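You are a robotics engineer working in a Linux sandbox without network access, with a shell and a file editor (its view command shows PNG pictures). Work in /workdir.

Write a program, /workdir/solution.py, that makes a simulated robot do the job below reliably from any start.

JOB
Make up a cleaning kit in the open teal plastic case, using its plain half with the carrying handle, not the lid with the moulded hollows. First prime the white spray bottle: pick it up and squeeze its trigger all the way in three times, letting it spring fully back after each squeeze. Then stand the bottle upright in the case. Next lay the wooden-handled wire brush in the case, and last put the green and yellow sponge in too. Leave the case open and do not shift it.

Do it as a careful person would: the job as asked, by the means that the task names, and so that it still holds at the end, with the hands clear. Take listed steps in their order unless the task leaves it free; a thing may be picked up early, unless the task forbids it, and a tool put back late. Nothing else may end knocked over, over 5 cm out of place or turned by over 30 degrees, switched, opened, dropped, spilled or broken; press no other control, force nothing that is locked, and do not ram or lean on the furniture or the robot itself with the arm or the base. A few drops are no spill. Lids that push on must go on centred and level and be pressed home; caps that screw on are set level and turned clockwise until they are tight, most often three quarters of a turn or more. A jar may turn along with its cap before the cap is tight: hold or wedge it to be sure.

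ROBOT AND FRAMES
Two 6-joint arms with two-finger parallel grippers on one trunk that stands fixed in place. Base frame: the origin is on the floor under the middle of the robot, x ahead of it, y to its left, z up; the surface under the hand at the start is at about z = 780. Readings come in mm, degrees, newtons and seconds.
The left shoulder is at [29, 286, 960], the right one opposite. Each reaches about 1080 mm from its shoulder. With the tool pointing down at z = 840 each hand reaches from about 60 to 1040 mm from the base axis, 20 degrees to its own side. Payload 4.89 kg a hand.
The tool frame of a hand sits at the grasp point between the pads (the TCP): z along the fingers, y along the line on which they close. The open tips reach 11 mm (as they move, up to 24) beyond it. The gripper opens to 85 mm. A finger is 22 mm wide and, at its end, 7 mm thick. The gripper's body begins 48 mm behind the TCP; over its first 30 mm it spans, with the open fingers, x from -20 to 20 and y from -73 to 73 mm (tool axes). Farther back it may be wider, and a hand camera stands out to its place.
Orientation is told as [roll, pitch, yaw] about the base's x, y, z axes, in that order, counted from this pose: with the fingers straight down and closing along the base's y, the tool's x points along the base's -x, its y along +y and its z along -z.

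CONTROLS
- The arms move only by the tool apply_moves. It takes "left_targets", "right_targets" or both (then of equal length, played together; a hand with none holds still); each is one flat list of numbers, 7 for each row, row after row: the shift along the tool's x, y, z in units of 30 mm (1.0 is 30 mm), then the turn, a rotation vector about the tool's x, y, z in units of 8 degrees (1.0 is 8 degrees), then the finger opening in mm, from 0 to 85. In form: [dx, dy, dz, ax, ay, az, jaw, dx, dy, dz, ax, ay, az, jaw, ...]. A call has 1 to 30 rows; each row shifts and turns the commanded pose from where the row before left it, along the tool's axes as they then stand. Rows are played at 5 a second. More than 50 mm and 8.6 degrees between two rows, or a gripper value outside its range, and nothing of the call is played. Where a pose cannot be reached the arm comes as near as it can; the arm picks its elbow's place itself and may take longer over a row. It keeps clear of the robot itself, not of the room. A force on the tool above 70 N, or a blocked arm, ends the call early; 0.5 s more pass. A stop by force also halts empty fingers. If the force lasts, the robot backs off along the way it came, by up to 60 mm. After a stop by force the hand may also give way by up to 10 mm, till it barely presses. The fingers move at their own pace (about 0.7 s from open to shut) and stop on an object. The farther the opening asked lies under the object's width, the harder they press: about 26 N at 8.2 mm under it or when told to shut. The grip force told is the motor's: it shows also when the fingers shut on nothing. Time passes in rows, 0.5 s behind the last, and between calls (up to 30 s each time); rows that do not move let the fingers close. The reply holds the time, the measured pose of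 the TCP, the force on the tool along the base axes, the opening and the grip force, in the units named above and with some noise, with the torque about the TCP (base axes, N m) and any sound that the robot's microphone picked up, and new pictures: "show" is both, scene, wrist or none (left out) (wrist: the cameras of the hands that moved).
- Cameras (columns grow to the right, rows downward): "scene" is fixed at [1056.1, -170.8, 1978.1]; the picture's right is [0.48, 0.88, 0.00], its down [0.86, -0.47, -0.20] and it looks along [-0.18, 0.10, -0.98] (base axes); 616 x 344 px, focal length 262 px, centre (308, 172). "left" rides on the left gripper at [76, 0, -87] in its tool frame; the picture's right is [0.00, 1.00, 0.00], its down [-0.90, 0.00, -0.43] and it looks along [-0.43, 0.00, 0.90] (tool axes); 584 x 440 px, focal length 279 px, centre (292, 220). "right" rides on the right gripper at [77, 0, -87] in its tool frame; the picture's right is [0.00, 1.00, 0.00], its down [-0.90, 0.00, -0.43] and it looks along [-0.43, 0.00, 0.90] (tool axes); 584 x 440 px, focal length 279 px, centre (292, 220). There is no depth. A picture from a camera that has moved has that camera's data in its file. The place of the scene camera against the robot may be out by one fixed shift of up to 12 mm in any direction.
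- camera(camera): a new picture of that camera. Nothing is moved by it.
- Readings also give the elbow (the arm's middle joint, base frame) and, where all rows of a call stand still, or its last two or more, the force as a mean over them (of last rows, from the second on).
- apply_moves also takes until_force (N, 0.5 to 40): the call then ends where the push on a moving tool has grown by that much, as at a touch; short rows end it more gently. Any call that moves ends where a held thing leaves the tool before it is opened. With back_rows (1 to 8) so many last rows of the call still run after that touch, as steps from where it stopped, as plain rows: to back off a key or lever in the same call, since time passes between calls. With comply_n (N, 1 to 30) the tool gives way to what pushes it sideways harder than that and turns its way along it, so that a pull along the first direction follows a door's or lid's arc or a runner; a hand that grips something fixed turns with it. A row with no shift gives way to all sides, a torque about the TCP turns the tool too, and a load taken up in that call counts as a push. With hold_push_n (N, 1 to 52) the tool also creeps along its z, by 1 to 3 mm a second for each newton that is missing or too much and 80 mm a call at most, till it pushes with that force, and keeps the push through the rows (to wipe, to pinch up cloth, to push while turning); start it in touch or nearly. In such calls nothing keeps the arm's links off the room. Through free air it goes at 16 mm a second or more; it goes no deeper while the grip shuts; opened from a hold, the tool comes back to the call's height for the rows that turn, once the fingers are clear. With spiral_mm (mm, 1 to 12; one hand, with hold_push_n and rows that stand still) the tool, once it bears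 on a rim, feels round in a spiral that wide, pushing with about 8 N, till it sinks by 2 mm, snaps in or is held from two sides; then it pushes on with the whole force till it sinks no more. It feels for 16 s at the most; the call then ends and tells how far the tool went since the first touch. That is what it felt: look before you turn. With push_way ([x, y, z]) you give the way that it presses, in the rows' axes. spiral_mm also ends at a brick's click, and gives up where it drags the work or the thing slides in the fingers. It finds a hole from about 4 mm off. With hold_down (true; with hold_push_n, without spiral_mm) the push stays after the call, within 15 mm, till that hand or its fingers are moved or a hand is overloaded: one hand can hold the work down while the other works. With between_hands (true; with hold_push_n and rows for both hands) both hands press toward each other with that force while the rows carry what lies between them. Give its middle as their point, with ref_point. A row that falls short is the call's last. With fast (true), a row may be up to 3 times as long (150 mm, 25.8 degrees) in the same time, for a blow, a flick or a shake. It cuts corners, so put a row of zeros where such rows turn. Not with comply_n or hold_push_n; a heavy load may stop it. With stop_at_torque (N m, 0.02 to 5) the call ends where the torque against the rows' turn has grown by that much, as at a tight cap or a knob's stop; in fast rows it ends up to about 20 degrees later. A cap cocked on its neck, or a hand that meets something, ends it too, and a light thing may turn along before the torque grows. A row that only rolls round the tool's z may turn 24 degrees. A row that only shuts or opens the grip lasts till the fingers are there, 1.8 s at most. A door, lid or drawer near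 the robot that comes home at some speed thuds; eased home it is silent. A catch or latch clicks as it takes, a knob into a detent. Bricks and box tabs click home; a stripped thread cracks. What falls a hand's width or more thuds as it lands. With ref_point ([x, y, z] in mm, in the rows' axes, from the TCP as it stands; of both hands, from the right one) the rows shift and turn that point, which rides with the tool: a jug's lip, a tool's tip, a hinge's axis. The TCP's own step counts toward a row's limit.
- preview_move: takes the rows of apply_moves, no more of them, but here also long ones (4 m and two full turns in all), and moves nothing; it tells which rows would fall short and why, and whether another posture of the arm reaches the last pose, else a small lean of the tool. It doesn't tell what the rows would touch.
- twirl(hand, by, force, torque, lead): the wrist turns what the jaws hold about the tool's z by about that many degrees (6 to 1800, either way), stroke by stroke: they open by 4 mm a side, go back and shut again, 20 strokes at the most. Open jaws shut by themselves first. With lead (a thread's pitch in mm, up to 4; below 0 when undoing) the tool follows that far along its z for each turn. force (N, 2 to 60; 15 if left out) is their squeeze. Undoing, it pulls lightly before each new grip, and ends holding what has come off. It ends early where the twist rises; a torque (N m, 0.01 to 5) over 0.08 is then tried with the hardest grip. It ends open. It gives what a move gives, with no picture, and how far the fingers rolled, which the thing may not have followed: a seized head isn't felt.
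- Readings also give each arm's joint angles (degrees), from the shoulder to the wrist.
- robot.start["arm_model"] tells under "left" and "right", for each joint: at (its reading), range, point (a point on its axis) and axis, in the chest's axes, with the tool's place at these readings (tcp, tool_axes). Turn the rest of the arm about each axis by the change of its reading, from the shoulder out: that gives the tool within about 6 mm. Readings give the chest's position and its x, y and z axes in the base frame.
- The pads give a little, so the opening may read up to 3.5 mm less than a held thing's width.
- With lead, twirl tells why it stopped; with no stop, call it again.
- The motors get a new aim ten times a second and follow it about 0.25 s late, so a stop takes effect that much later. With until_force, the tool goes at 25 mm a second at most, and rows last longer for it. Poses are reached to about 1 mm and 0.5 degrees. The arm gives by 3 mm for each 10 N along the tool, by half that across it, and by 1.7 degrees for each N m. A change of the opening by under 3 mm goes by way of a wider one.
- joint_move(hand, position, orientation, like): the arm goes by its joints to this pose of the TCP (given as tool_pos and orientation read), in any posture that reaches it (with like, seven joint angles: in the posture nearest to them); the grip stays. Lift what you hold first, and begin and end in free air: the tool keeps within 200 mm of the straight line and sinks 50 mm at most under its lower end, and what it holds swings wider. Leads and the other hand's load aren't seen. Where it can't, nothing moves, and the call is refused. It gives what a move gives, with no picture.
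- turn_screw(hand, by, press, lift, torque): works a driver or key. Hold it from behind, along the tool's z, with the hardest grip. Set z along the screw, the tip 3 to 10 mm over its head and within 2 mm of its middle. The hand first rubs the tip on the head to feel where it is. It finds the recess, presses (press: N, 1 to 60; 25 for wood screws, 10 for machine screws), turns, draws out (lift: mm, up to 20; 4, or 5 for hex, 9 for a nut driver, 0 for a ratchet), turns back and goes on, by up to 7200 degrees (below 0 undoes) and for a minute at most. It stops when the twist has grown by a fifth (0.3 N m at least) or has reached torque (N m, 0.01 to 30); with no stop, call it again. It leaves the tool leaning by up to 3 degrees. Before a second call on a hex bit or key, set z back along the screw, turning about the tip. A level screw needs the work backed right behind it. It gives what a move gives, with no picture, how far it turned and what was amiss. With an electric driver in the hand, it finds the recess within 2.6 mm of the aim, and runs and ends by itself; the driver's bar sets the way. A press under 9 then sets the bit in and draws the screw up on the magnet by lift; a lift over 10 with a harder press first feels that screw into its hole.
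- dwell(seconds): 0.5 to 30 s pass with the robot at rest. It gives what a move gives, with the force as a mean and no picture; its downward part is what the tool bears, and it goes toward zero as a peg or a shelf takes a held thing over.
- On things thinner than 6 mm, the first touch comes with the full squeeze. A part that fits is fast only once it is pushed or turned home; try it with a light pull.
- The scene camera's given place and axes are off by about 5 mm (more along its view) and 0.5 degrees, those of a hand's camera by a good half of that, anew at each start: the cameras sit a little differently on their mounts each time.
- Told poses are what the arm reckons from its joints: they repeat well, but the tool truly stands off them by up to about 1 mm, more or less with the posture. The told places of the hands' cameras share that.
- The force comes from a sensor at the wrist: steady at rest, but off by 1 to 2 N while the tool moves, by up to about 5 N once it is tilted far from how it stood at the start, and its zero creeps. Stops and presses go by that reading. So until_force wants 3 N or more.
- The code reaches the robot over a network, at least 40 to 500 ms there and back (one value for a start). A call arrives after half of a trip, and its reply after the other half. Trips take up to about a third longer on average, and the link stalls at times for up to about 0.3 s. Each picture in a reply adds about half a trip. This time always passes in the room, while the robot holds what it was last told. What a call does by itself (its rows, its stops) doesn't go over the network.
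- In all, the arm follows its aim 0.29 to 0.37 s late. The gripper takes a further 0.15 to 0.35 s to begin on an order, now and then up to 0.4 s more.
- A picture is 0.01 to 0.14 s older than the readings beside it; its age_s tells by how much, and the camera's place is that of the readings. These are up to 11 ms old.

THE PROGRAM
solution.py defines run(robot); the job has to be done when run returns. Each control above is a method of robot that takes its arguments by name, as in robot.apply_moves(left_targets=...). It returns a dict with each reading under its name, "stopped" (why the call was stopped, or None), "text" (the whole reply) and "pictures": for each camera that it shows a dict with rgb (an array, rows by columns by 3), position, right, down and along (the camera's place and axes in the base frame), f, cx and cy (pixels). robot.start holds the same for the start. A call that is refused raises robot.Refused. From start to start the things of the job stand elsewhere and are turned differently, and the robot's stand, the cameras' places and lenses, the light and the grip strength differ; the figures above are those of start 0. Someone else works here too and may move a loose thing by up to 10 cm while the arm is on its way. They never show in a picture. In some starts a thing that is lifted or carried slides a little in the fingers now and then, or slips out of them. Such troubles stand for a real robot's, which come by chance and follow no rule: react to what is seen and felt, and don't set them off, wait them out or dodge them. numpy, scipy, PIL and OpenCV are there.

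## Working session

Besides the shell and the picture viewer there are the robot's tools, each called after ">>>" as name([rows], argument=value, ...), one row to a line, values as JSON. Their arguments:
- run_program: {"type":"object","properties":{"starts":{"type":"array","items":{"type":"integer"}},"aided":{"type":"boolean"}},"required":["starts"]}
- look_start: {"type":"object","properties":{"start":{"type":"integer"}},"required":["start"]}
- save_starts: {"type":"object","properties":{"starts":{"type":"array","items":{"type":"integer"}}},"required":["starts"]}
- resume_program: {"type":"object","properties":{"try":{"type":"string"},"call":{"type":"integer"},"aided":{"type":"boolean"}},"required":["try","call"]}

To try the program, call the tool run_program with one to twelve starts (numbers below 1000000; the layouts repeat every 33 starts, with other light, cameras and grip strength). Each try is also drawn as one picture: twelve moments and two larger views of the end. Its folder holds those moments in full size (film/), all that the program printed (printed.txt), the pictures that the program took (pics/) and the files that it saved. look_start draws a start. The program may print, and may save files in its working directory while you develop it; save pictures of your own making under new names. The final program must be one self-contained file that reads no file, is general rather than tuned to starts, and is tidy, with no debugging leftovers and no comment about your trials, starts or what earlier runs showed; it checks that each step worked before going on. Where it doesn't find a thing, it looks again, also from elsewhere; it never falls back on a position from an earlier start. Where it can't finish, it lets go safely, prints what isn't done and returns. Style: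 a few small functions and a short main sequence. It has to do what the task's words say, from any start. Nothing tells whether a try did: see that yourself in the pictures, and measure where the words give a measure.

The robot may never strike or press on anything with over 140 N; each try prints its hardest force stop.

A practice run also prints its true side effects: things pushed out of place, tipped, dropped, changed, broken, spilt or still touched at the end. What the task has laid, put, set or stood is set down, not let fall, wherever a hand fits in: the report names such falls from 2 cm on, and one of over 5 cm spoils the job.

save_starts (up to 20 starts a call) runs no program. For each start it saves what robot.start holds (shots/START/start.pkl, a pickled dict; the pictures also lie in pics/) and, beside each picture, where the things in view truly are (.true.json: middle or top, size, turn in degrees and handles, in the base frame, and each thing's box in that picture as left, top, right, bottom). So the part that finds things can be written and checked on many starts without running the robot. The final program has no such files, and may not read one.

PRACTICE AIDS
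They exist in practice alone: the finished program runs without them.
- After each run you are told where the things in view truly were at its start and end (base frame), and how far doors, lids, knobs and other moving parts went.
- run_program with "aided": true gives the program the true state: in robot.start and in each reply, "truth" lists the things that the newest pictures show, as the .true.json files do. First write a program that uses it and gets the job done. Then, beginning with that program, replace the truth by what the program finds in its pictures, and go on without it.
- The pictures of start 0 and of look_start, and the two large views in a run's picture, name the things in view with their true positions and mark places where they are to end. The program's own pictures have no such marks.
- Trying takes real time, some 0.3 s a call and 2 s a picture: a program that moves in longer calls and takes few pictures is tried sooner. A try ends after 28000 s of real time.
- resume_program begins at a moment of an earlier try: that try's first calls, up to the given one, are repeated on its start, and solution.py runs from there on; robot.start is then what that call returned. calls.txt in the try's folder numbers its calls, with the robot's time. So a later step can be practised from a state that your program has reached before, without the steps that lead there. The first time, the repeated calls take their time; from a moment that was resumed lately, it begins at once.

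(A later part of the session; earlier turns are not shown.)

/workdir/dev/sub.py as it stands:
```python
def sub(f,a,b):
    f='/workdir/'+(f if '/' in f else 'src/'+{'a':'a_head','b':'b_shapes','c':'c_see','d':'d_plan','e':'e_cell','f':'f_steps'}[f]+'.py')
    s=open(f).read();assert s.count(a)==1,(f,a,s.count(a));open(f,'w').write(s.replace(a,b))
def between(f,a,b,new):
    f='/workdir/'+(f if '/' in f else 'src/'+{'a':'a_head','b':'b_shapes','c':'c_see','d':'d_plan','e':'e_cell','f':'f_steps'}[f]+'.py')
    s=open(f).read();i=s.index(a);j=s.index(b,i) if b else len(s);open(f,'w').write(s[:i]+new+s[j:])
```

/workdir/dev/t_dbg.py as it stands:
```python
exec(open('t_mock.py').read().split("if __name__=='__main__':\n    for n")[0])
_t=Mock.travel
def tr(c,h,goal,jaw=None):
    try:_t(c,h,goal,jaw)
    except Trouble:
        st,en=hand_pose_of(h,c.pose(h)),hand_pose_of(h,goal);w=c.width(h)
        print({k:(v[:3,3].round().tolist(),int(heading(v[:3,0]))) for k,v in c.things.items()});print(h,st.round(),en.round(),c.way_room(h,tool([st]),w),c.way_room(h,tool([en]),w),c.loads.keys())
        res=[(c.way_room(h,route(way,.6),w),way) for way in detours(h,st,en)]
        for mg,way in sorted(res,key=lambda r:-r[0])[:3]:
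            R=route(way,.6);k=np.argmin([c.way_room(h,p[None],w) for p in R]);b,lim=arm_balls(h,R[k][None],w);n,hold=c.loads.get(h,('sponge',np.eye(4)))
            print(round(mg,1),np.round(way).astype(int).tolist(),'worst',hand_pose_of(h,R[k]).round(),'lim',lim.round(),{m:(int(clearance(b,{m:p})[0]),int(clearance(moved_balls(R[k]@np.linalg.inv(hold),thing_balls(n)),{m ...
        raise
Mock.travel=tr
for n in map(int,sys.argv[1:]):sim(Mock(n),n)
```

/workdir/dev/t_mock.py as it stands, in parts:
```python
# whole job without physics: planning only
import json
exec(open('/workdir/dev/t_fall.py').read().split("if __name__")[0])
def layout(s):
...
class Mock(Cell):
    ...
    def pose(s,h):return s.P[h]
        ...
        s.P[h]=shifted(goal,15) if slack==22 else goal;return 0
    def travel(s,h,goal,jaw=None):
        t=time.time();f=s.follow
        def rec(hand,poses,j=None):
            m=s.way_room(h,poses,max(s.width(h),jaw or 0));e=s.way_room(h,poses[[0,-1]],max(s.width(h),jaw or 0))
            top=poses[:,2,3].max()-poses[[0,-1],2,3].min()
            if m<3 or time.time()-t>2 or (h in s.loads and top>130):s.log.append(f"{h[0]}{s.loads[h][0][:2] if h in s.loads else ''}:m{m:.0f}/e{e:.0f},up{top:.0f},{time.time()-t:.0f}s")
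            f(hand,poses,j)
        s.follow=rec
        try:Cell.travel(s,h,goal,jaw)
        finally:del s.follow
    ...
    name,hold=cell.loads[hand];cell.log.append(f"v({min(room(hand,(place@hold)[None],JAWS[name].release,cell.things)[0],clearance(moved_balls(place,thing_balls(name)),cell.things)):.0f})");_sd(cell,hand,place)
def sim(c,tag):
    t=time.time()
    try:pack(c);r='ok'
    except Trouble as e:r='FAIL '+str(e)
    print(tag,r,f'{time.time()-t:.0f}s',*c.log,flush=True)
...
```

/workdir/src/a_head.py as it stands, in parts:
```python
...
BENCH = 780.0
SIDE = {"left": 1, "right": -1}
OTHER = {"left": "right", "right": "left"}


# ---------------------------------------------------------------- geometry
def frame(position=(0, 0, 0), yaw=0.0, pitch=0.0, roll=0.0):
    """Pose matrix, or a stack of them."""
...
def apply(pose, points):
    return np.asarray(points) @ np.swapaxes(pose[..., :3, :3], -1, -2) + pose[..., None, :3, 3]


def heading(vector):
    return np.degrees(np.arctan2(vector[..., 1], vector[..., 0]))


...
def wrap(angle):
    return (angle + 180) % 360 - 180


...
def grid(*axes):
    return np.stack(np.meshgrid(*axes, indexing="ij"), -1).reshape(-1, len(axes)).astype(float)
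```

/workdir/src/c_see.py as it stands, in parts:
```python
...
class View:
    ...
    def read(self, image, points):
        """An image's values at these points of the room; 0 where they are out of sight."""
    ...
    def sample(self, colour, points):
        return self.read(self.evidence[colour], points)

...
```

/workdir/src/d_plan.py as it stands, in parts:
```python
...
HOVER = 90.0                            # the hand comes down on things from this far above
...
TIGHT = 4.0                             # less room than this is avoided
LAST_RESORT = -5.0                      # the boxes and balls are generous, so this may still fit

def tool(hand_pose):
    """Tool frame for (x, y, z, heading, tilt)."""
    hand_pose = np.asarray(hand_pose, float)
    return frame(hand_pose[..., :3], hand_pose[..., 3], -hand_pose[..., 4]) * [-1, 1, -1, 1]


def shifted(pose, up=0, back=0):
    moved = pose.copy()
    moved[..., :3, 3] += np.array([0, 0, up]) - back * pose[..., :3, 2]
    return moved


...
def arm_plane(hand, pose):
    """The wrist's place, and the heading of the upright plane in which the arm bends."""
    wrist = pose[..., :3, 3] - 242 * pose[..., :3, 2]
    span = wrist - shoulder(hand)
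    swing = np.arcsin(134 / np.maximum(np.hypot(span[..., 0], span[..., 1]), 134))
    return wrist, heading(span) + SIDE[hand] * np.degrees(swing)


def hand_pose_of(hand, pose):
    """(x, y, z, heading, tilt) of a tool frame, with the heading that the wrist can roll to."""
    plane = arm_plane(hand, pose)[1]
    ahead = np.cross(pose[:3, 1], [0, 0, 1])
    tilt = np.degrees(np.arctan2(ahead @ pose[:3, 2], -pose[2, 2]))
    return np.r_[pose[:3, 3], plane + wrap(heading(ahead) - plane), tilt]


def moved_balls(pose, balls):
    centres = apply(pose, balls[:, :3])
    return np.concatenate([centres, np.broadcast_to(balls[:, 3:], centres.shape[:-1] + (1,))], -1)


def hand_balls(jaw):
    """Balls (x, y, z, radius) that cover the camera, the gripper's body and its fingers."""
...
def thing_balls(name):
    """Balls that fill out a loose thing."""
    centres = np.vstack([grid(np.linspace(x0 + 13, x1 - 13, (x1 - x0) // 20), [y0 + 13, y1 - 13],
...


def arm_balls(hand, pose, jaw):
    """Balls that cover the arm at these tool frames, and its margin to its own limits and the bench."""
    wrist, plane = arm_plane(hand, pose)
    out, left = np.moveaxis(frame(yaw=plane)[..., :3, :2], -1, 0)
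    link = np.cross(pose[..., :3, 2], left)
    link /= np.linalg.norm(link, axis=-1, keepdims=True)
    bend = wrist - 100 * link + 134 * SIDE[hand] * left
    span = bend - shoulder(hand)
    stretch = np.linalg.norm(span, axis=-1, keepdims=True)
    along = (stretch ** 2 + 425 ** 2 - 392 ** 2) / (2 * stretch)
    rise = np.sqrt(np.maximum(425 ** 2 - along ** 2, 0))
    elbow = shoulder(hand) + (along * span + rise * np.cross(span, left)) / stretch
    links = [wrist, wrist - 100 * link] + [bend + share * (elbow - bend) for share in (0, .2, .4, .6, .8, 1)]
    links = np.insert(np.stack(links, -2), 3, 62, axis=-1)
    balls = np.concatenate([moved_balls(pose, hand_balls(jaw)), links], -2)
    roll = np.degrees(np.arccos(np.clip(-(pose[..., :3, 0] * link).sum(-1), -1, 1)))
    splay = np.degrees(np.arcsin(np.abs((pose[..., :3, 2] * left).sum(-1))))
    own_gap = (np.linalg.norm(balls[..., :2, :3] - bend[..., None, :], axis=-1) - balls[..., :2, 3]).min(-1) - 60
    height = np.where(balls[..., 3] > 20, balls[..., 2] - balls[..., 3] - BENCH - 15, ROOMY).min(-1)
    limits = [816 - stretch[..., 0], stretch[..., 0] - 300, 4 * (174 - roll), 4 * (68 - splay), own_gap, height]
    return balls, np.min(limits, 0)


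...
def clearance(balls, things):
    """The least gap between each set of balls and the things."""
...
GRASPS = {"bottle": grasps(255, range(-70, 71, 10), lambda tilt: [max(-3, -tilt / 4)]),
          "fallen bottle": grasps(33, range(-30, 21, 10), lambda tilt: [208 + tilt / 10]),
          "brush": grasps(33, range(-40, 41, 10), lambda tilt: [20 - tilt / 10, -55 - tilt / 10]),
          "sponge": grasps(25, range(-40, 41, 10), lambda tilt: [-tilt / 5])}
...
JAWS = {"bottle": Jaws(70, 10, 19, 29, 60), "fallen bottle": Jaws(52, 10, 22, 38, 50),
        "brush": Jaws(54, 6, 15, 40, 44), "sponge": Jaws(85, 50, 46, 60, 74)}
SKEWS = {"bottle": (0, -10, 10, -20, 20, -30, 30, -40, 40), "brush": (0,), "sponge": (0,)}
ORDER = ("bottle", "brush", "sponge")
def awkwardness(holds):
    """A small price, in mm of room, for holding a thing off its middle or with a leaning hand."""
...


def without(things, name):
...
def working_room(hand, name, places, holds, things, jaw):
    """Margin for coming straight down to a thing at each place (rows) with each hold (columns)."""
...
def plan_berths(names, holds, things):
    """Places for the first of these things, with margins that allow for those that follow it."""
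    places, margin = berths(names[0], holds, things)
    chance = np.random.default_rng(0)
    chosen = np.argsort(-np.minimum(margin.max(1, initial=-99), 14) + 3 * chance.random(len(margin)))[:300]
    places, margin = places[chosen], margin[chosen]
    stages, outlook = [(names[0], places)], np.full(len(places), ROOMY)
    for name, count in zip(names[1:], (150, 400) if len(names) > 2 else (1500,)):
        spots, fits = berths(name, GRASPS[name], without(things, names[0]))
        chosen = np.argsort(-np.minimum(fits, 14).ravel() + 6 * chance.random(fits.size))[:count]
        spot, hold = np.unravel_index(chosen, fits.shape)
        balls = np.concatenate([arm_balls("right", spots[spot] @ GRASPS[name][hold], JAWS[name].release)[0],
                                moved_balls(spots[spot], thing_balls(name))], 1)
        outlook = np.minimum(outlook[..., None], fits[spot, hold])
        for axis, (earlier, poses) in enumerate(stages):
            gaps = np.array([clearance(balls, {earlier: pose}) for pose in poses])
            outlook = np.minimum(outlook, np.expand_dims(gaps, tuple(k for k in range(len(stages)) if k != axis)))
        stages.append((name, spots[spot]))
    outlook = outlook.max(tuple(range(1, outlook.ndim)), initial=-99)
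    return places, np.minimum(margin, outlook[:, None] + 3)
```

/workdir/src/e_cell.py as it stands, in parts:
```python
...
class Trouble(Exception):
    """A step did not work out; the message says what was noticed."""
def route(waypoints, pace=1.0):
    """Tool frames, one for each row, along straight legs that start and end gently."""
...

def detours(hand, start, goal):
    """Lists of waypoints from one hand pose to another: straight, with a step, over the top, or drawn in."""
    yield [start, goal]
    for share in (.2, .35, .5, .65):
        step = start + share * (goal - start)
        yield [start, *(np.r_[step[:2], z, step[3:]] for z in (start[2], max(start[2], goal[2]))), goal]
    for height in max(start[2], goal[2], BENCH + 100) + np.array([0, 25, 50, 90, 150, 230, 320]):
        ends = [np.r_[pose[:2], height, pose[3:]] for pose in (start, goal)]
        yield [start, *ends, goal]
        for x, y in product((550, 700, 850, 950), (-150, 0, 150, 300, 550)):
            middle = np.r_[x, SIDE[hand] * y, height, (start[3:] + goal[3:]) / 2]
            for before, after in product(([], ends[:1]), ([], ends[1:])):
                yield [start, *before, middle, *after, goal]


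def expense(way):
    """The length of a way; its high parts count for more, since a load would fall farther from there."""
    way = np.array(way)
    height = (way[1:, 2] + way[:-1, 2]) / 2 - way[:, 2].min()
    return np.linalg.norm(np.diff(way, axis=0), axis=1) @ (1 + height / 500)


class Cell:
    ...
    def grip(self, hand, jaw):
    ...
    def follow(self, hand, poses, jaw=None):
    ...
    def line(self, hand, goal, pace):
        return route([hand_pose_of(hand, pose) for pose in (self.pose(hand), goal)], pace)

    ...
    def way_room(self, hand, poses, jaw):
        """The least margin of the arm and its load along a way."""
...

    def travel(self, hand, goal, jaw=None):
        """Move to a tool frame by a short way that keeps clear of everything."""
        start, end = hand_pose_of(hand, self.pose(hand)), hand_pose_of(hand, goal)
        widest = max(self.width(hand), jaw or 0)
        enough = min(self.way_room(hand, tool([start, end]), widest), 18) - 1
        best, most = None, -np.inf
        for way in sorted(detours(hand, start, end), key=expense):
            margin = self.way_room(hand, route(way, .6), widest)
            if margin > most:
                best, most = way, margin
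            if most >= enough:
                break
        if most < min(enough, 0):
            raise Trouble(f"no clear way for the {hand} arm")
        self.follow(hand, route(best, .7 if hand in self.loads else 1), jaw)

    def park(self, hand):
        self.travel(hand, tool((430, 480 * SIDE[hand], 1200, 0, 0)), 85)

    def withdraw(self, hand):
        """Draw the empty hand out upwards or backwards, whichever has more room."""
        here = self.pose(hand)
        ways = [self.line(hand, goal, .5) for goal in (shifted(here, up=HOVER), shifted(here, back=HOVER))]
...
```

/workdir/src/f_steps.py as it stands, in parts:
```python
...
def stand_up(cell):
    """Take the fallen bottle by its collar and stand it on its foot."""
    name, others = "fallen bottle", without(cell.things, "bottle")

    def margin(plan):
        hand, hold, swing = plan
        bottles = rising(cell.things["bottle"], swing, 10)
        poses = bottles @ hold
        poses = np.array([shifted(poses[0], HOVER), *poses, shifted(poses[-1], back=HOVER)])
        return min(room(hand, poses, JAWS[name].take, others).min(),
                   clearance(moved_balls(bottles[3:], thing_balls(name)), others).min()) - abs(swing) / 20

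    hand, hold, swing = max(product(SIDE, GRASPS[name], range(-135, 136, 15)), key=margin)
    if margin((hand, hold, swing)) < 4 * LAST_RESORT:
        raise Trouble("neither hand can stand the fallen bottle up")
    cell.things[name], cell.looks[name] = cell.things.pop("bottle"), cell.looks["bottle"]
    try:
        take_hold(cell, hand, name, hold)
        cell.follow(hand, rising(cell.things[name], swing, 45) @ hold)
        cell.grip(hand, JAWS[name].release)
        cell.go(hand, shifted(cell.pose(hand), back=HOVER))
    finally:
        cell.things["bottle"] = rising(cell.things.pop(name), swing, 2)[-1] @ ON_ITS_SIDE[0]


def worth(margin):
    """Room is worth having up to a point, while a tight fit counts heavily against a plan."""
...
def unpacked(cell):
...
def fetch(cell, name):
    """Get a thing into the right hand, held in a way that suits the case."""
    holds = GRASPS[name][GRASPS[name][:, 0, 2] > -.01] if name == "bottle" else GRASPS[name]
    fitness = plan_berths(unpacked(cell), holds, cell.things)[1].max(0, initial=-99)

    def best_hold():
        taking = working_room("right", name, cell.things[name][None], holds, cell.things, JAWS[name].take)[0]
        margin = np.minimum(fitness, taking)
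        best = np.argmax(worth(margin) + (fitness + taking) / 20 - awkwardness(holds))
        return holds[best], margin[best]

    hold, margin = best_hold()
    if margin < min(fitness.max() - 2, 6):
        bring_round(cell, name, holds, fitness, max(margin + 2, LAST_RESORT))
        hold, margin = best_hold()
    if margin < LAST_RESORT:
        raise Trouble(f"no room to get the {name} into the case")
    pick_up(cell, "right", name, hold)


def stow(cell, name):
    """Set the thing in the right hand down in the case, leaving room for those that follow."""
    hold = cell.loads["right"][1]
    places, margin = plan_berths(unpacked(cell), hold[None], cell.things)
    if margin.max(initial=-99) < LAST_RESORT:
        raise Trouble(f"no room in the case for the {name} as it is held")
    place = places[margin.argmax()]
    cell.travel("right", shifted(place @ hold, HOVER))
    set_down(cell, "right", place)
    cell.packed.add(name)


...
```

```bash
cd /workdir/dev; python3 - <<'E'
from sub import *
sub('d','4 * (68 - splay)','4 * (71 - splay)')
between('e','''        for x, y in product((550''','''def expense''','''        for x, y in product((550, 700, 850, 950), (-150, 0, 150, 300, 550)):
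            turning = np.c_[[(x, SIDE[hand] * y, height)] * 3, np.linspace(start[3:], goal[3:], 3)]
            for before, middle, after in product(([], ends[:1]), (turning[1:2], turning[::2]), ([], ends[1:])):
                yield [start, *before, *middle, *after, goal]


''')
sub('e','straight, with a step, over the top, or drawn in.','straight, with a step, over the top, or round about.')
between('e','''    def travel(''','''    def park''','''    def travel(self, hand, goal, jaw=None):
        """Move to a tool frame by a short way that keeps clear of everything. The fingers open only there."""
        start, end = hand_pose_of(hand, self.pose(hand)), hand_pose_of(hand, goal)
        jaw = jaw or self.jaw[hand]
        width = min(self.width(hand), max(jaw, 30))
        enough = min(self.way_room(hand, tool([start, end]), width), 18) - 1
        best, most = None, -np.inf
        for way in sorted(detours(hand, start, end), key=expense):
            glance = tool(np.vstack([np.linspace(*leg, 3) for leg in zip(way, way[1:])]))
            if self.way_room(hand, glance, width) > most:
                margin = self.way_room(hand, route(way, .6), width)
                if margin > most:
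                    best, most = way, margin
            if most >= enough:
                break
        if most < min(enough, 0):
            raise Trouble(f"no clear way for the {hand} arm")
        self.follow(hand, route(best, .7 if hand in self.loads else 1), min(jaw, self.jaw[hand]))
        if jaw > self.jaw[hand]:
            self.grip(hand, jaw)

''')
sub('f','''    place = places[margin.argmax()]
    cell.travel("right", shifted(place @ hold, HOVER))''','''    turn = [hand_pose_of("right", pose)[3] for pose in places @ hold] - hand_pose_of("right", cell.pose("right"))[3]
    place = places[(worth(margin[:, 0]) - np.abs(turn) / 100).argmax()]
    cell.travel("right", shifted(place @ hold, HOVER))''')
s=open('t_mock.py').read()
s=s.replace("max(s.width(h),jaw or 0)","min(s.width(h),jaw or 85)")
s=s.replace("""    for n in map(int,sys.argv[1:]):sim(Mock(n),n)""","""    for n in map(int,sys.argv[1:]):sim(make(n),n)""")
s=s.replace("def sim(c,tag):","""def make(n):
    c=Mock(n%33)
    if n>=33:
        rng=np.random.default_rng(n)
        for name in ORDER:
            for _ in range(50):
                a=rng.uniform(0,360);P=frame(rng.uniform(30,100)*frame(yaw=a)[:3,0])@c.things[name]@frame(yaw=rng.uniform(-30,30))
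                on=np.max([v.sample('wood',apply(P,[[0,0,0],[30,30,0],[-30,-30,0]])) for v in c.overview],0).max()>0
                if on and clearance(moved_balls(P,thing_balls(name)),without(c.things,name))>8:c.things[name]=P;break
    return c
def sim(c,tag):""")
open('t_mock.py','w').write(s)
s=open('t_dbg.py').read().replace("sim(Mock(n),n)","sim(make(n),n)");open('t_dbg.py','w').write(s)
E
(timeout 575 python3 t_mock.py 3 21 25 16 $(seq 33 58) > /tmp/a.txt 2>&1 &  timeout 575 python3 t_mock.py 19 17 23 $(seq 59 85) > /tmp/b.txt 2>&1; wait); cat /tmp/a.txt /tmp/b.txt
```

```text
3 FAIL no clear way for the right arm 17s Rbo(20) rbo:m20/e20,up150,0s v(15) Rbr(9)
21 ok 13s Rbo~20(20) v(20) Rbo(20) v(20) Rbr(10) v(7) Rsp(20) v(6)
25 ok 15s Lbo~-10(20) v(20) Rbo(20) v(13) Rbr(20) v(12) Rsp(20) v(9)
16 ok 15s Rbo(20) v(20) Rbr(20) v(11) Rsp(20) v(9)
33 ok 16s Rbo(20) v(15) Rbr(15) rbr:m12/e12,up278,2s v(11) Rsp(20) v(5)
34 ok 20s Rbo(20) v(11) Rbr(20) v(11) Rsp(20) rsp:m11/e12,up138,2s v(9)
35 ok 17s Lbo~-20(20) v(20) Rbo(20) v(13) Rbr(19) v(11) Rsp(20) v(9)
36 ok 22s Rbo(20) v(15) Rbr(20) rbr:m7/e10,up198,4s v(10) Rsp(20) rsp:m18/e18,up198,1s v(7)
37 ok 12s Rbo(20) v(9) Lbr(20) v(20) Rbr(20) rbr:m10/e10,up98,2s v(6) Rsp(20) v(3)
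38 ok 12s Lbo(20) v(20) Rbo(20) v(7) Rbr(20) v(9) Rsp(20) v(9)
39 ok 14s Rbo(20) v(17) Lbr(20) v(20) Rbr(20) v(9) Rsp(20) v(9)
40 ok 14s Lbo~20(20) v(20) Rbo(20) v(12) Rbr(20) v(7) Rsp(20) v(9)
41 FAIL no room to get the bottle into the case 5s
42 ok 16s Lbo~20(20) v(20) Rbo(20) v(20) Rbr(20) v(11) Rsp(20) v(9)
43 ok 14s Rbo(20) v(13) Rbr(20) v(12) Rsp(20) v(6)
44 ok 14s Rbo(20) v(10) Rbr(20) v(8) Rsp(20) v(7)
45 ok 19s Rbo(20) v(20) Lbr(17) v(20) Rbr(20) v(12) Rsp(20) v(9)
46 ok 16s Rbo(20) v(17) Rbr(20) v(12) Rsp(20) v(9)
47 ok 10s Rbo(20) v(14) Rbr(20) v(6) Rsp(20) v(9)
48 ok 18s Lbo(20) v(20) Rbo(20) v(10) Rbr(20) v(12) Rsp(20) v(9)
49 ok 15s Rbo(20) v(20) Rbr(20) v(10) Rsp(20) v(7)
50 ok 20s r:m-18/e-18,up45,0s Rbo~40(-1) rbo:m-9/e-9,up90,0s v(20) Rbo(20) rbo:m16/e16,up138,0s v(18) Lbr(20) v(20) Rbr(20) rbr:m20/e20,up98,2s v(11) Rsp(20) rsp:m17/e20,up278,1s v(6)
51 ok 16s Lbo~40(17) v(20) Rbo(17) v(13) Rbr(20) v(6) Rsp(20) v(9)
52 ok 13s Rbo(20) rbo:m16/e20,up90,2s v(17) Rbr(20) v(9) Rsp(14) v(5)
53 ok 15s Lbo(20) v(20) Rbo(20) v(8) Rbr(20) v(12) Rsp(20) v(9)
54 ok 11s Rbo(20) v(20) Rbr(19) v(9) Rsp(20) v(8)
55 ok 16s Lbo~-20(20) v(20) Rbo(20) v(20) Rbr(20) v(12) Rsp(20) v(9)
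56 ok 19s Rbo(20) v(20) Rbo(20) v(14) Rbr(20) rbr:m3/e9,up278,2s v(9) Rsp(20) rsp:m20/e20,up138,1s v(9)
57 ok 11s Rbo(20) v(14) Lbr(20) v(20) Rbr(20) v(9) Rsp(20) v(9)
58 ok 14s Lbo(20) v(20) Rbo(20) v(13) Rbr(20) v(13) Rsp(20) v(9)
19 ok 14s Lbo(20) v(20) Rbo(20) rbo:m4/e20,up0,3s v(15) Rbr(20) v(9) Rsp(20) v(4)
17 ok 19s Lbo~20(20) v(20) Rbo(20) v(18) Rbr(20) rbr:m14/e14,up278,3s v(9) Rsp(5) v(6)
23 ok 19s Lbo(19) v(20) Rbo(20) v(14) Rbr(20) rbr:m-1/e9,up278,2s v(9) Rsp(20) v(8)
59 ok 14s Lbo(20) v(20) Rbo(18) rbo:m16/e18,up150,3s v(14) Rbr(17) v(9) Rsp(20) v(9)
60 ok 17s Lbo~-20(20) v(20) Rbo(20) v(20) Rbr(20) v(12) Rsp(20) v(9)
61 ok 17s Rbo(20) v(20) Lbr(14) v(20) Rbr(20) v(12) Rsp(20) v(9)
62 ok 12s Rbo(20) v(13) Rbr(20) v(10) Rsp(20) v(5)
63 ok 16s Lbo~-20(20) v(20) Rbo(20) v(17) Rbr(20) v(6) Rsp(20) v(9)
64 ok 15s Rbo(20) v(17) Rbr(20) v(8) Rsp(20) v(7)
65 ok 18s Rbo(20) v(11) Lbr(20) v(20) Rbr(20) v(11) Rsp(20) v(9)
66 ok 14s Rbo(20) v(15) Rbr(20) v(12) Rsp(20) v(9)
67 ok 20s Rbo(20) v(11) Lbr(20) v(20) Rbr(20) v(11) Rsp(20) rsp:m10/e12,up198,1s v(9)
68 ok 17s Rbo(20) v(13) Lbr(20) v(20) Rbr(20) v(12) Rsp(20) v(9)
69 FAIL no room to get the brush into the case 14s Rbo(20) v(15)
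70 ok 13s Rbo(20) v(9) Rbr(9) rbr:m9/e9,up98,3s v(6) Rsp(20) v(3)
71 ok 14s Rbo(20) v(20) Rbo(20) v(7) Rbr(20) v(9) Rsp(20) v(9)
72 ok 20s Rbo(20) v(20) Rbo(20) v(17) Lbr(20) v(20) Rbr(20) v(12) Rsp(20) v(9)
73 ok 13s Lbo(20) v(20) Rbo(20) v(17) Rbr(20) v(9) Rsp(20) v(9)
74 FAIL no room to get the bottle into the case 5s
75 ok 16s Lbo~10(20) v(20) Rbo(20) v(20) Rbr(20) v(9) Rsp(20) v(8)
76 ok 15s Rbo(20) v(13) Rbr(20) v(12) Rsp(20) v(9)
77 ok 14s Rbo(20) v(10) Lbr(20) v(20) Rbr(20) v(9) Rsp(20) v(7)
78 ok 16s Rbo(20) v(20) Lbr(16) v(20) Rbr(20) v(12) Rsp(20) v(9)
79 ok 15s Rbo(20) v(17) Rbr(20) v(12) Rsp(20) v(9)
80 ok 10s Rbo(20) v(14) Rbr(20) v(6) Rsp(20) v(9)
81 ok 18s Lbo(20) v(20) Rbo(20) v(11) Rbr(20) v(12) Rsp(20) v(9)
82 ok 16s Rbo(20) v(20) Rbr(20) rbr:m19/e20,up138,1s v(11) Rsp(20) v(9)
83 ok 19s Lbo~10(20) v(20) Rbo(20) v(18) Rbr(20) rbr:m19/e19,up278,3s v(8) Rsp(13) v(4)
84 ok 16s Lbo(20) v(20) Rbo(20) v(13) Rbr(20) v(14) Rsp(20) v(9)
85 ok 14s Lbo~10(20) v(20) Rbo(16) rbo:m4/e16,up90,3s v(15) Rbr(20) v(9) Rsp(20) v(4)
```

```bash
cd /workdir/dev; python3 - <<'E'
from sub import *
sub('e','width), 18) - 1','width), 14) - 1')
s=open('t_dbg.py').read()
s=s.replace("for n in map(int,sys.argv[1:])","""_b=bring_round
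def bring_round(cell,name,holds,fitness,least):
    print({k:(v[:3,3].round().tolist(),int(heading(v[:3,0]))) for k,v in cell.things.items()})
    print('bring',name,'fitness',fitness.round().tolist(),least)
    for h in SIDE:print(h,working_room(h,name,cell.things[name]@frame(yaw=np.array(SKEWS[name])),GRASPS[name],cell.things,JAWS[name].take).max(0).round().astype(int).tolist())
    _b(cell,name,holds,fitness,least)
for n in map(int,sys.argv[1:])""");open('t_dbg.py','w').write(s)
E
python3 t_dbg.py 3 41 & python3 t_dbg.py 69 74 > /tmp/b.txt; wait; cat /tmp/b.txt
```

```text
{'sponge': ([764.0, 99.0, 780.0], 35), 'case': ([796.0, -301.0, 780.0], 68), 'tester': ([964.0, 263.0, 780.0], 45), 'bottle': ([898.0, -278.0, 788.0], 53)}
right [691.   4. 863. 136. -20.] [ 927. -385.  911. -112.  -20.] -5.53566831801038 9.588040273843788 dict_keys(['right'])
-10.0 [[691, 4, 863, 136, -20], [691, 4, 961, 136, -20], [850, -550, 961, 136, -20], [850, -550, 961, -112, -20], [927, -385, 911, -112, -20]] worst [ 747. -191.  961.  136.  -20.] lim [20.] {'sponge': (20, 20), 'case': (20, 20), 'tester': (20, 20), 'bottle': (20, -10)}
-10.0 [[691, 4, 863, 136, -20], [691, 4, 961, 136, -20], [850, -550, 961, 136, -20], [850, -550, 961, -112, -20], [927, -385, 961, -112, -20], [927, -385, 911, -112, -20]] worst [ 747. -191.  961.  136.  -20.] lim [20.] {'sponge': (20, 20), 'case': (20, 20), 'tester': (20, 20), 'bottle': (20, -10)}
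-13.7 [[691, 4, 863, 136, -20], [691, 4, 1141, 136, -20], [700, -550, 1141, 136, -20], [700, -550, 1141, -112, -20], [927, -385, 911, -112, -20]] worst [ 844. -445.  995. -112.  -20.] lim [20.] {'sponge': (20, 20), 'case': (20, 20), 'tester': (20, 20), 'bottle': (20, -13)}
3 FAIL no clear way for the right arm 24s Rbo(20) rbo:m20/e20,up150,0s v(15) Rbr(9)
{'bottle': ([1151.0, 69.0, 780.0], -38), 'brush': ([606.0, 71.0, 780.0], 158), 'sponge': ([733.0, 150.0, 780.0], 40), 'case': ([1052.0, -500.0, 780.0], -149), 'tester': ([964.0, 263.0, 780.0], 45)}
bring bottle fitness [-16.0, -16.0, -5.0, -5.0, -3.0, -3.0, -1.0, -1.0, 8.0, 8.0, 10.0, 10.0, 12.0, 12.0, 12.0, 12.0] -5.0
left [-429, -429, -404, -404, -381, -381, -359, -359, -337, -337, -315, -315, -292, -292, -269, -269, -222, -222, -179, -179, -140, -140, -107, -107, -81, -81, -64, -64, -57, -57]
right [-263, -263, -265, -265, -271, -271, -279, -279, -288, -288, -297, -297, -307, -307, -317, -317, -273, -273, -234, -234, -198, -198, -168, -168, -146, -146, -132, -132, -128, -128]
41 FAIL no room to get the bottle into the case 4s
{'brush': ([786.0, -50.0, 780.0], 146), 'sponge': ([760.0, 64.0, 780.0], 6), 'case': ([796.0, -301.0, 780.0], 68), 'tester': ([964.0, 263.0, 780.0], 45), 'bottle': ([898.0, -278.0, 788.0], 53)}
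bring brush fitness [7.0, -5.0, -1.0, -1.0, 8.0, 6.0, -0.0, -0.0, 9.0, 9.0, 1.0, 1.0, 10.0, 10.0, 8.0, 8.0, 10.0, 10.0, 10.0, 10.0, 3.0, 3.0, 10.0, 10.0, 4.0, 4.0, 9.0, 9.0, 3.0, 3.0, -6.0, 8.0, 6.0, 6.0, -7.0, -1.0] -3.928197149568117
left [-5, -5, -18, -18, -6, -6, -20, -20, -8, -8, -18, -18, -10, -10, -18, -18, -12, -12, -20, -20, -14, -14, -45, -45, -17, -17, -92, -92, -63, -63, -138, -138, -108, -108, -183, -183]
right [-8, -8, -18, -18, -6, -6, -20, -20, -8, -8, -18, -18, -10, -10, -18, -18, -12, -12, -20, -20, -14, -14, -21, -21, -16, -16, -25, -25, -18, -18, -6, -6, -33, -33, -35, -35]
69 FAIL no room to get the brush into the case 12s Rbo(20) rbo:m18/e20,up150,1s v(15)
{'bottle': ([1123.0, 52.0, 780.0], -5), 'brush': ([530.0, 89.0, 780.0], 169), 'sponge': ([776.0, 34.0, 780.0], 62), 'case': ([1052.0, -500.0, 780.0], -149), 'tester': ([964.0, 263.0, 780.0], 45)}
bring bottle fitness [-16.0, -16.0, -5.0, -5.0, -3.0, -3.0, -1.0, -1.0, 8.0, 8.0, 10.0, 10.0, 12.0, 12.0, 12.0, 12.0] -5.0
left [-445, -445, -419, -419, -392, -392, -365, -365, -336, -336, -308, -308, -278, -278, -249, -249, -202, -202, -158, -158, -119, -119, -86, -86, -60, -60, -44, -44, -37, -37]
right [-420, -420, -397, -397, -376, -376, -357, -357, -339, -339, -321, -321, -304, -304, -286, -286, -238, -238, -195, -195, -156, -156, -123, -123, -98, -98, -81, -81, -75, -75]
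74 FAIL no room to get the bottle into the case 4s
```

```bash
cd /workdir/dev; python3 - <<'E'
from sub import *
sub('d','LAST_RESORT = -5.0 ','LAST_RESORT = -10.0')
sub('f','4 * LAST_RESORT','2 * LAST_RESORT')
between('e','''def detours''','''def expense''','''def detours(start, goal):
    """Lists of waypoints from one hand pose to another: straight, with a step, over the top, or round about."""
    yield [start, goal]
    for share in (.2, .35, .5, .65):
        step = start + share * (goal - start)
        yield [start, *(np.r_[step[:2], z, step[3:]] for z in (start[2], max(start[2], goal[2]))), goal]
    for height in max(start[2], goal[2], BENCH + 100) + np.array([0, 25, 50, 90, 150, 230, 320]):
        ends = [np.r_[pose[:2], height, pose[3:]] for pose in (start, goal)]
        yield [start, *ends, goal]
        for count, rise, _ in product((1, 2), (0, 1), range(150)):
            turns = start[3:] + np.sort(CHANCE.random((count, 1)), 0) * (goal - start)[3:]
            stops = np.c_[CHANCE.uniform((500, -600), (1000, 600), (count, 2)), [height] * count, turns]
            yield [start, *ends[:rise], *stops, ends[1], goal]


''')
sub('e','detours(hand, start, end)','detours(start, end)')
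sub('a','''OTHER = {"left": "right", "right": "left"}
''','''OTHER = {"left": "right", "right": "left"}
CHANCE = np.random.default_rng(0)       # for sampling among too many plans to try them all
''')
sub('d','''    chance = np.random.default_rng(0)
''','')
sub('d','3 * chance.random','3 * CHANCE.random');sub('d','6 * chance.random','6 * CHANCE.random')
s=open('t_dbg.py').read().replace("detours(h,st,en)","detours(st,en)");open('t_dbg.py','w').write(s)
E
(timeout 575 python3 t_mock.py 3 3 3 36 69 56 33 50 $(seq 86 108) > /tmp/a.txt 2>&1 &  timeout 575 python3 t_mock.py 19 17 23 59 83 85 $(seq 109 132) > /tmp/b.txt 2>&1; wait); cat /tmp/a.txt /tmp/b.txt | grep -E "FAIL|:m|Trace|Error"; cat /tmp/a.txt /tmp/b.txt | wc -l
```

```text
3 ok 27s Rbo(20) v(18) Rbr(9) rbr:m-7/e-6,up138,6s v(9) Rsp(20) v(6)
3 ok 32s Rbo(20) v(18) Rbr(9) rbr:m-6/e-6,up98,10s v(9) Rsp(20) v(6)
3 ok 37s Rbo(20) v(15) Rbr(9) rbr:m-6/e-6,up73,9s v(9) r:m16/e20,up16,2s Rsp(20) v(6)
36 ok 31s Rbo(20) v(13) Rbr(20) rbr:m5/e13,up138,9s v(11) Rsp(20) v(6)
69 ok 30s Rbo(20) v(15) Rbr(-6) rbr:m10/e10,up278,7s v(8) Rsp(20) v(5)
33 FAIL no clear way for the right arm 19s Rbo(20) v(15)
50 ok 40s r:m-18/e-18,up45,0s Rbo~40(-1) rbo:m-9/e-9,up0,0s v(20) Rbo(20) rbo:m4/e20,up48,9s v(17) Lbr(20) v(20) Rbr(20) rbr:m13/e20,up98,4s v(8) Rsp(20) rsp:m12/e18,up198,3s v(5)
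86 FAIL no clear way for the right arm 20s Lbo~10(20) v(20) Rbo(20) v(11)
87 FAIL no clear way for the right arm 14s Rbo(20) v(14)
89 ok 27s Rbo(20) v(14) Rbr(20) v(9) r:m15/e20,up16,3s Rsp(20) v(9)
90 FAIL no clear way for the right arm 27s Lbo(20) v(20) Rbo(20) v(14)
91 ok 29s r:m8/e20,up45,6s Rbo(20) v(20) Rbo(20) v(13) Rbr(20) v(12) Rsp(20) v(9)
92 FAIL no clear way for the right arm 17s Rbo(18)
94 FAIL no clear way for the right arm 18s Rbo(20) v(17)
95 FAIL no clear way for the right arm 15s Rbo(20) v(10)
96 FAIL no clear way for the left arm 11s
99 FAIL no clear way for the right arm 16s Rbo(20) v(15)
101 FAIL no clear way for the left arm 11s
17 FAIL no clear way for the left arm 12s
23 ok 34s Lbo(19) v(20) Rbo(20) v(17) Rbr(20) rbr:m7/e10,up73,12s v(9) Rsp(20) rsp:m17/e20,up98,3s v(7)
83 FAIL no clear way for the left arm 16s
85 ok 27s Lbo~10(20) v(20) Rbo(20) rbo:m5/e20,up50,11s v(15) Rbr(20) v(9) Rsp(20) v(4)
111 ok 22s Rbo(20) v(20) r:m4/e20,up230,5s Rbr(20) v(11) Rsp(20) v(9)
116 ok 54s Lbo~10(20) v(20) Rbo(20) rbo:m7/e19,up73,11s v(17) Lbr(20) v(20) Rbr(20) rbr:m8/e11,up278,14s v(9) Lsp(20) v(20) Rsp(20) v(9)
118 ok 30s Rbo(20) v(20) Rbo(20) rbo:m4/e20,up0,13s v(15) Rbr(20) v(9) Rsp(20) v(5)
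49
```

```bash
cd /workdir/dev; python3 - <<'E'
from sub import *
between('e','''def detours''','''def expense''','''def detours(start, goal):
    """Lists of waypoints from one hand pose to another: straight, with a step, over the top, or round about."""
    yield [start, goal]
    for share in (.2, .35, .5, .65):
        step = start + share * (goal - start)
        yield [start, *(np.r_[step[:2], z, step[3:]] for z in (start[2], max(start[2], goal[2]))), goal]
    singles = grid((550, 700, 850, 950), (-550, -300, -150, 0, 150, 300, 550))[:, None]
    for height in max(start[2], goal[2], BENCH + 100) + np.array([0, 25, 50, 90, 150, 230, 320]):
        ends = [np.r_[pose[:2], height, pose[3:]] for pose in (start, goal)]
        yield [start, *ends, goal]
        for spots in (*singles, *CHANCE.uniform((500, -600), (1000, 600), (40, 2, 2))):
            shares = np.sort(CHANCE.random((2, 1)), 0) if len(spots) > 1 else np.array([[.5]])
            stops = np.c_[spots, [height] * len(spots), start[3:] + shares * (goal - start)[3:]]
            for before, after in product(([], ends[:1]), ([], ends[1:])):
                yield [start, *before, *stops, *after, goal]


''')
E
(timeout 575 python3 t_mock.py 3 3 3 36 69 56 33 50 $(seq 86 108) > /tmp/a.txt 2>&1 &  timeout 575 python3 t_mock.py 19 17 23 59 83 85 $(seq 109 132) > /tmp/b.txt 2>&1; wait); cat /tmp/a.txt /tmp/b.txt | grep -E "FAIL|:m|Trace|Error"; cat /tmp/a.txt /tmp/b.txt | wc -l
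```

```text
3 FAIL no clear way for the right arm 19s Rbo(20) rbo:m20/e20,up150,0s v(18) Rbr(9)
3 ok 16s Rbo(20) rbo:m20/e20,up150,0s v(12) Lbr(17) lbr:m-6/e-6,up0,0s v(20) Rbr(20) rbr:m8/e8,up138,2s v(6) Rsp(20) rsp:m20/e20,up198,1s v(10)
3 FAIL no clear way for the right arm 21s Rbo(20) rbo:m20/e20,up150,0s v(18) Rbr(9)
36 ok 24s Rbo(20) v(15) Rbr(20) rbr:m6/e10,up138,5s v(10) r:m6/e14,up106,3s Rsp(20) v(7)
69 ok 22s Rbo(20) v(18) Rbr(-6) rbr:m1/e10,up278,5s v(8) Rsp(20) v(6)
33 ok 17s Rbo(20) v(15) Rbr(15) rbr:m12/e12,up278,2s v(11) Rsp(20) v(5)
50 ok 23s r:m-18/e-18,up45,0s Rbo~40(-1) rbo:m-9/e-9,up90,0s v(20) Rbo(20) rbo:m17/e20,up138,0s v(15) Lbr(20) v(20) Rbr(18) rbr:m15/e16,up98,2s v(12) Rsp(20) rsp:m13/e20,up138,1s v(6)
87 ok 14s Rbo(20) v(20) Rbr(20) rbr:m20/e20,up98,3s v(8) Rsp(20) v(7)
92 FAIL no clear way for the right arm 7s Rbo(18)
99 ok 15s Rbo(20) v(15) Rbr(20) rbr:m13/e18,up278,2s v(9) Rsp(20) v(5)
100 ok 19s Rbo(20) v(11) Lbr(16) v(20) Rbr(20) rbr:m13/e20,up138,1s v(12) Rsp(20) v(9)
102 ok 17s Rbo(20) v(18) Rbr(20) rbr:m13/e13,up138,2s v(9) Rsp(20) v(6)
108 FAIL no room to get the bottle into the case 6s
19 ok 17s Lbo(20) v(20) Rbo(20) rbo:m4/e20,up0,4s v(15) Rbr(20) v(9) Rsp(20) v(4)
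17 ok 17s Lbo~20(20) v(20) Rbo(20) rbo:m17/e20,up138,0s v(17) Rbr(20) v(6) Lsp(16) v(20) Rsp(19) v(9)
23 ok 20s Lbo(19) v(20) Rbo(20) v(17) Rbr(20) rbr:m10/e10,up278,2s v(9) Rsp(20) v(7)
83 ok 20s Lbo~10(20) v(20) Rbo(20) v(15) Rbr(20) rbr:m19/e19,up278,3s v(8) Rsp(13) v(5)
85 ok 17s Lbo~10(20) v(20) Rbo(20) rbo:m4/e20,up0,4s v(15) Rbr(20) v(9) Rsp(20) v(5)
112 ok 21s Rbo(20) v(15) Rbr(20) v(12) Rsp(20) rsp:m12/e16,up48,3s v(9)
116 ok 20s Lbo~10(20) v(20) Rbo(20) v(13) Rbr(20) rbr:m17/e17,up368,3s v(8) Lsp(20) v(20) Rsp(20) v(7)
118 ok 21s Rbo(20) v(20) Rbo(20) rbo:m4/e20,up90,5s v(15) Lbr(20) v(20) Rbr(20) v(9) Rsp(20) v(5)
129 ok 17s Lbo~-40(15) lbo:m5/e10,up0,3s v(16) Rbo(20) v(17) Rbr(20) v(6) Rsp(20) v(9)
131 ok 19s Rbo(20) v(13) Lbr(20) v(20) Rbr(20) v(12) Rsp(20) rsp:m12/e14,up198,1s v(9)
132 ok 18s Rbo(20) v(11) Rbr(20) v(9) Rsp(20) rsp:m6/e6,up368,2s v(6) r:m2/e6,up267,2s
61
```

```bash
cd /workdir/dev; python3 - <<'E'
from sub import *
between('d','''def hand_pose_of''','''def moved_balls''','''def hand_pose_of(hand, pose):
    """(x, y, z, heading, tilt) of tool frames, with the heading that the wrist can roll to."""
    plane = arm_plane(hand, pose)[1]
    ahead = np.cross(pose[..., :3, 1], [0, 0, 1])
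    tilt = np.degrees(np.arctan2((ahead * pose[..., :3, 2]).sum(-1), -pose[..., 2, 2]))
    return np.concatenate([pose[..., :3, 3], np.stack([plane + wrap(heading(ahead) - plane), tilt], -1)], -1)


def winding(starts, goals):
    """A price, in mm of room, for turning the right hand far between two tool frames."""
    return ((hand_pose_of("right", goals) - hand_pose_of("right", starts))[..., 3] / 100) ** 2


''')
between('f','''    fitness = plan_berths(''','''    hold, margin = best_hold()''','''    places, fits = plan_berths(unpacked(cell), holds, cell.things)
    fitness = fits.max(0, initial=-99)

    def best_hold():
        taking = working_room("right", name, cell.things[name][None], holds, cell.things, JAWS[name].take)[0]
        turning = winding(cell.things[name] @ holds, places[:, None] @ holds)
        merit = (worth(np.minimum(fits, taking)) - turning).max(0, initial=-999)
        best = np.argmax(merit + (fitness + taking) / 20 - awkwardness(holds))
        return holds[best], min(fitness[best], taking[best])

''')
between('f','''    turn = [hand_pose_of''','''    cell.travel("right", shifted(place @ hold, HOVER))''','''    place = places[(worth(margin[:, 0]) - winding(cell.pose("right"), places @ hold)).argmax()]
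''')
sub('e','route([hand_pose_of(hand, pose) for pose in (self.pose(hand), goal)], pace)','route(hand_pose_of(hand, np.array([self.pose(hand), goal])), pace)')
s=open('t_mock.py').read()
s=s.replace("            f(hand,poses,j)","            if V and h in s.loads:print(s.loads[h][0],hand_pose_of(h,poses[[0,len(poses)//4,len(poses)//2,3*len(poses)//4,-1]]).round().astype(int).tolist(),round(m))\n            f(hand,poses,j)").replace("import json\n","import json,os\nV=os.environ.get('V')\n")
open('t_mock.py','w').write(s)
E
V=1 python3 t_dbg.py 3 3 | cut -c1-400 & V=1 python3 t_dbg.py 92 17 | cut -c1-400 > /tmp/b.txt; wait; cat /tmp/b.txt
```

```text
bottle [[846, -18, 1085, 43, 20], [737, -12, 1140, 39, 20], [574, -2, 1223, 32, 20], [531, -32, 1182, 27, 20], [497, -91, 1085, 20, 20]] 20
bottle [[497, -91, 1085, 20, 20], [514, -110, 1183, 28, 20], [586, -164, 1178, 46, 20], [775, -235, 1151, 60, 20], [897, -281, 1133, 68, 20]] 13
brush [[691, 4, 863, -44, 20], [693, -123, 936, -31, 20], [699, -469, 936, 4, 20], [754, -510, 930, 25, 20], [930, -379, 911, 68, 20]] -6
sponge [[764, 99, 855, 35, 0], [835, -27, 928, 14, 0], [806, -193, 928, 8, 0], [778, -358, 928, 1, 0], [839, -405, 903, -22, 0]] 13
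3 ok 16s Rbo(20) rbo:m20/e20,up150,0s v(18) Rbr(9) rbr:m-6/e-6,up73,1s v(9) Rsp(20) v(6)
bottle [[846, -18, 1085, 43, 20], [737, -12, 1140, 39, 20], [574, -2, 1223, 32, 20], [531, -32, 1182, 27, 20], [497, -91, 1085, 20, 20]] 20
bottle [[497, -91, 1085, 20, 20], [514, -110, 1183, 28, 20], [573, -159, 1180, 46, 20], [760, -229, 1152, 59, 20], [891, -278, 1133, 68, 20]] 14
brush [[691, 4, 863, -44, 20], [654, -117, 936, -18, 20], [709, -394, 936, 3, 20], [784, -451, 929, 26, 20], [930, -379, 911, 68, 20]] -6
sponge [[764, 99, 855, 35, 0], [755, 42, 928, 31, 0], [717, -197, 928, 14, 0], [714, -311, 925, 4, 0], [839, -405, 903, -22, 0]] 13
3 ok 16s Rbo(20) rbo:m20/e20,up150,0s v(18) Rbr(9) rbr:m-6/e-6,up73,1s v(9) Rsp(20) v(6)
{'brush': ([592.0, 131.0, 780.0], -17), 'sponge': ([793.0, 177.0, 780.0], 42), 'case': ([1107.0, -410.0, 780.0], -119), 'tester': ([964.0, 334.0, 780.0], 45)}
right [ 813.   14. 1085.  134.  -60.] [ 647. -122. 1085. -150.  -60.] 17.919983783484383 20.0 dict_keys(['right'])
-21.0 [[813, 14, 1085, 134, -60], [550, -550, 1085, -8, -60], [647, -122, 1085, -150, -60]] worst [ 740. -141. 1085.   95.  -60.] lim [-21.] {'brush': (20, 20), 'sponge': (20, 20), 'case': (20, 20), 'tester': (20, 20)}
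-21.0 [[813, 14, 1085, 134, -60], [550, -550, 1085, -8, -60], [647, -122, 1085, -150, -60], [647, -122, 1085, -150, -60]] worst [ 740. -141. 1085.   95.  -60.] lim [-21.] {'brush': (20, 20), 'sponge': (20, 20), 'case': (20, 20), 'tester': (20, 20)}
-21.0 [[813, 14, 1085, 134, -60], [813, 14, 1085, 134, -60], [550, -550, 1085, -8, -60], [647, -122, 1085, -150, -60]] worst [ 740. -141. 1085.   95.  -60.] lim [-21.] {'brush': (20, 20), 'sponge': (20, 20), 'case': (20, 20), 'tester': (20, 20)}
92 FAIL no clear way for the right arm 18s Rbo(18)
{'bottle': ([1032.0, -5.0, 780.0], 118), 'brush': ([663.0, 273.0, 780.0], 180), 'sponge': ([764.0, 99.0, 780.0], 34), 'case': ([771.0, -208.0, 780.0], 53), 'tester': ([964.0, 263.0, 780.0], 45)}
bring bottle fitness [-2.0, -1.0, 6.0, 6.0, 6.0, 6.0, 6.0, 6.0, 6.0, 6.0, 6.0, 6.0, 6.0, 6.0, 6.0, 6.0] -10.0
left [20, 20, 15, 16, -6, -7, -16, -16, -52, -52, -94, -94, -140, -140, -187, -187, -196, -196, -205, -205, -212, -212, -219, -219, -226, -226, -235, -235, -249, -249]
right [-30, -30, -30, -30, -41, -41, -61, -61, -87, -87, -117, -117, -149, -149, -184, -184, -156, -156, -131, -131, -106, -106, -83, -83, -63, -63, -48, -48, -42, -42]
bottle [[1019, 7, 1085, 138, -70], [975, 44, 1135, 136, -70], [853, 147, 1135, 129, -70], [741, 163, 1110, 124, -70], [631, 175, 1085, 120, -70]] 14
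bottle [[642, 157, 1085, 120, 20], [642, 161, 1085, 99, 20], [644, 169, 1085, 53, 20], [646, 177, 1085, 8, 20], [647, 181, 1085, -10, 20]] 20
bottle [[647, 181, 1085, -10, 20], [693, 154, 1171, 11, 20], [732, 77, 1173, 19, 20], [820, -121, 1146, 33, 20], [862, -216, 1133, 39, 20]] 14
brush [[642, 273, 863, 0, 10], [625, 116, 961, 5, 10], [570, -370, 961, 20, 10], [582, -528, 956, 27, 10], [882, -323, 911, 50, 10]] 14
sponge [[764, 99, 855, -145, 0], [747, 34, 928, -129, 0], [702, -144, 928, -85, 0], [741, -229, 916, -54, 0], [788, -319, 903, -21, 0]] 4
17 ok 18s Lbo~20(20) v(20) Rbo(20) v(17) Rbr(20) rbr:m14/e17,up98,2s v(8) Rsp(5) v(5)
```

```bash
cd /workdir/dev; python3 - <<'E'
from sub import *
between('f','''    off_centre = np.linalg''','''def straighten''','''    effort = np.linalg.norm(places[:, :3, 3] - [650, -60, BENCH], axis=1) / 50 + places[:, 2, 3] / 10
    effort += np.abs(heading(places[:, :3, 0]) - 20) / 17 + winding(cell.pose("right"), places @ hold)
    return places[(worth(margin - 4) - effort).argmax()]


''')
E
cat > t_d2.py <<'E'
exec(open('t_mock.py').read().split("if __name__=='__main__':\n    for n")[0])
c=make(3);print({k:(v[:3,3].round().tolist(),int(heading(v[:3,0]))) for k,v in c.things.items()})
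c.P={'left':tool((430,480,1200,0,0)),'right':tool((846,-18,1085,43,20))};hold=np.linalg.inv(c.things.pop('bottle'))@shifted(c.P['right'],-50);c.loads={'right':('bottle',hold)};c.jaw['right']=10
for z in(1085,1110,1135,1175,1235):
    R=route([np.array([846,-18,z,43,20.]),np.array([497,-91,z,20,20.])],.6);m=[c.way_room('right',p[None],24) for p in R];k=np.argmin(m);b,lim=arm_balls('right',R[k][None],24)
    print(z,min(m),hand_pose_of('right',R[k]).round(),lim,{n:(int(clearance(b,{n:p})[0]),int(clearance(moved_balls(R[k]@np.linalg.inv(hold),thing_balls('bottle')),{n:p}))) for n,p in c.things.items()})
E
python3 t_d2.py; python3 t_dbg.py 92 | cut -c1-300
```

```text
{'bottle': ([848.0, -16.0, 780.0], 43), 'brush': ([707.0, -11.0, 780.0], 136), 'sponge': ([764.0, 99.0, 780.0], 35), 'case': ([796.0, -301.0, 780.0], 68), 'tester': ([964.0, 263.0, 780.0], 45)}
1085 -44.0 [ 672.  -54. 1085.   31.   20.] [20.] {'brush': (20, 10), 'sponge': (20, 20), 'case': (20, -44), 'tester': (20, 20)}
1110 -31.524066146324287 [ 581.  -74. 1110.   26.   20.] [20.] {'brush': (20, 20), 'sponge': (20, 20), 'case': (20, -31), 'tester': (20, 20)}
1135 -28.0 [ 624.  -64. 1135.   28.   20.] [20.] {'brush': (20, 20), 'sponge': (20, 20), 'case': (20, -28), 'tester': (20, 20)}
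1175 6.3961931690514575 [ 846.  -18. 1175.   43.   20.] [6.39619317] {'brush': (20, 20), 'sponge': (20, 20), 'case': (20, 20), 'tester': (20, 20)}
1235 -25.694172509010855 [ 846.  -18. 1235.   43.   20.] [-25.69417251] {'brush': (20, 20), 'sponge': (20, 20), 'case': (20, 20), 'tester': (20, 20)}
{'brush': ([592.0, 131.0, 780.0], -17), 'sponge': ([793.0, 177.0, 780.0], 42), 'case': ([1107.0, -410.0, 780.0], -119), 'tester': ([964.0, 334.0, 780.0], 45)}
right [ 813.   14. 1085.  134.  -60.] [ 648.  -62. 1085. -140.  -60.] 17.919983783484383 20.0 dict_keys(['right'])
-21.0 [[813, 14, 1085, 134, -60], [642, -199, 1175, 122, -60], [522, -455, 1175, -9, -60], [648, -62, 1085, -140, -60]] worst [ 611. -265. 1175.   88.  -60.] lim [-21.] {'brush': (20, 20), 'sponge': (20, 20), 'case': (20, 20), 'tester': (20, 20)}
-21.0 [[813, 14, 1085, 134, -60], [642, -199, 1175, 122, -60], [522, -455, 1175, -9, -60], [648, -62, 1175, -140, -60], [648, -62, 1085, -140, -60]] worst [ 611. -265. 1175.   88.  -60.] lim [-21.] {'brush': (20, 20), 'sponge': (20, 20), 'case': (20, 20), 'tester': (20, 20)}
-21.0 [[813, 14, 1085, 134, -60], [813, 14, 1175, 134, -60], [642, -199, 1175, 122, -60], [522, -455, 1175, -9, -60], [648, -62, 1085, -140, -60]] worst [ 611. -265. 1175.   88.  -60.] lim [-21.] {'brush': (20, 20), 'sponge': (20, 20), 'case': (20, 20), 'tester': (20, 20)}
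92 FAIL no clear way for the right arm 19s Rbo(18)
```

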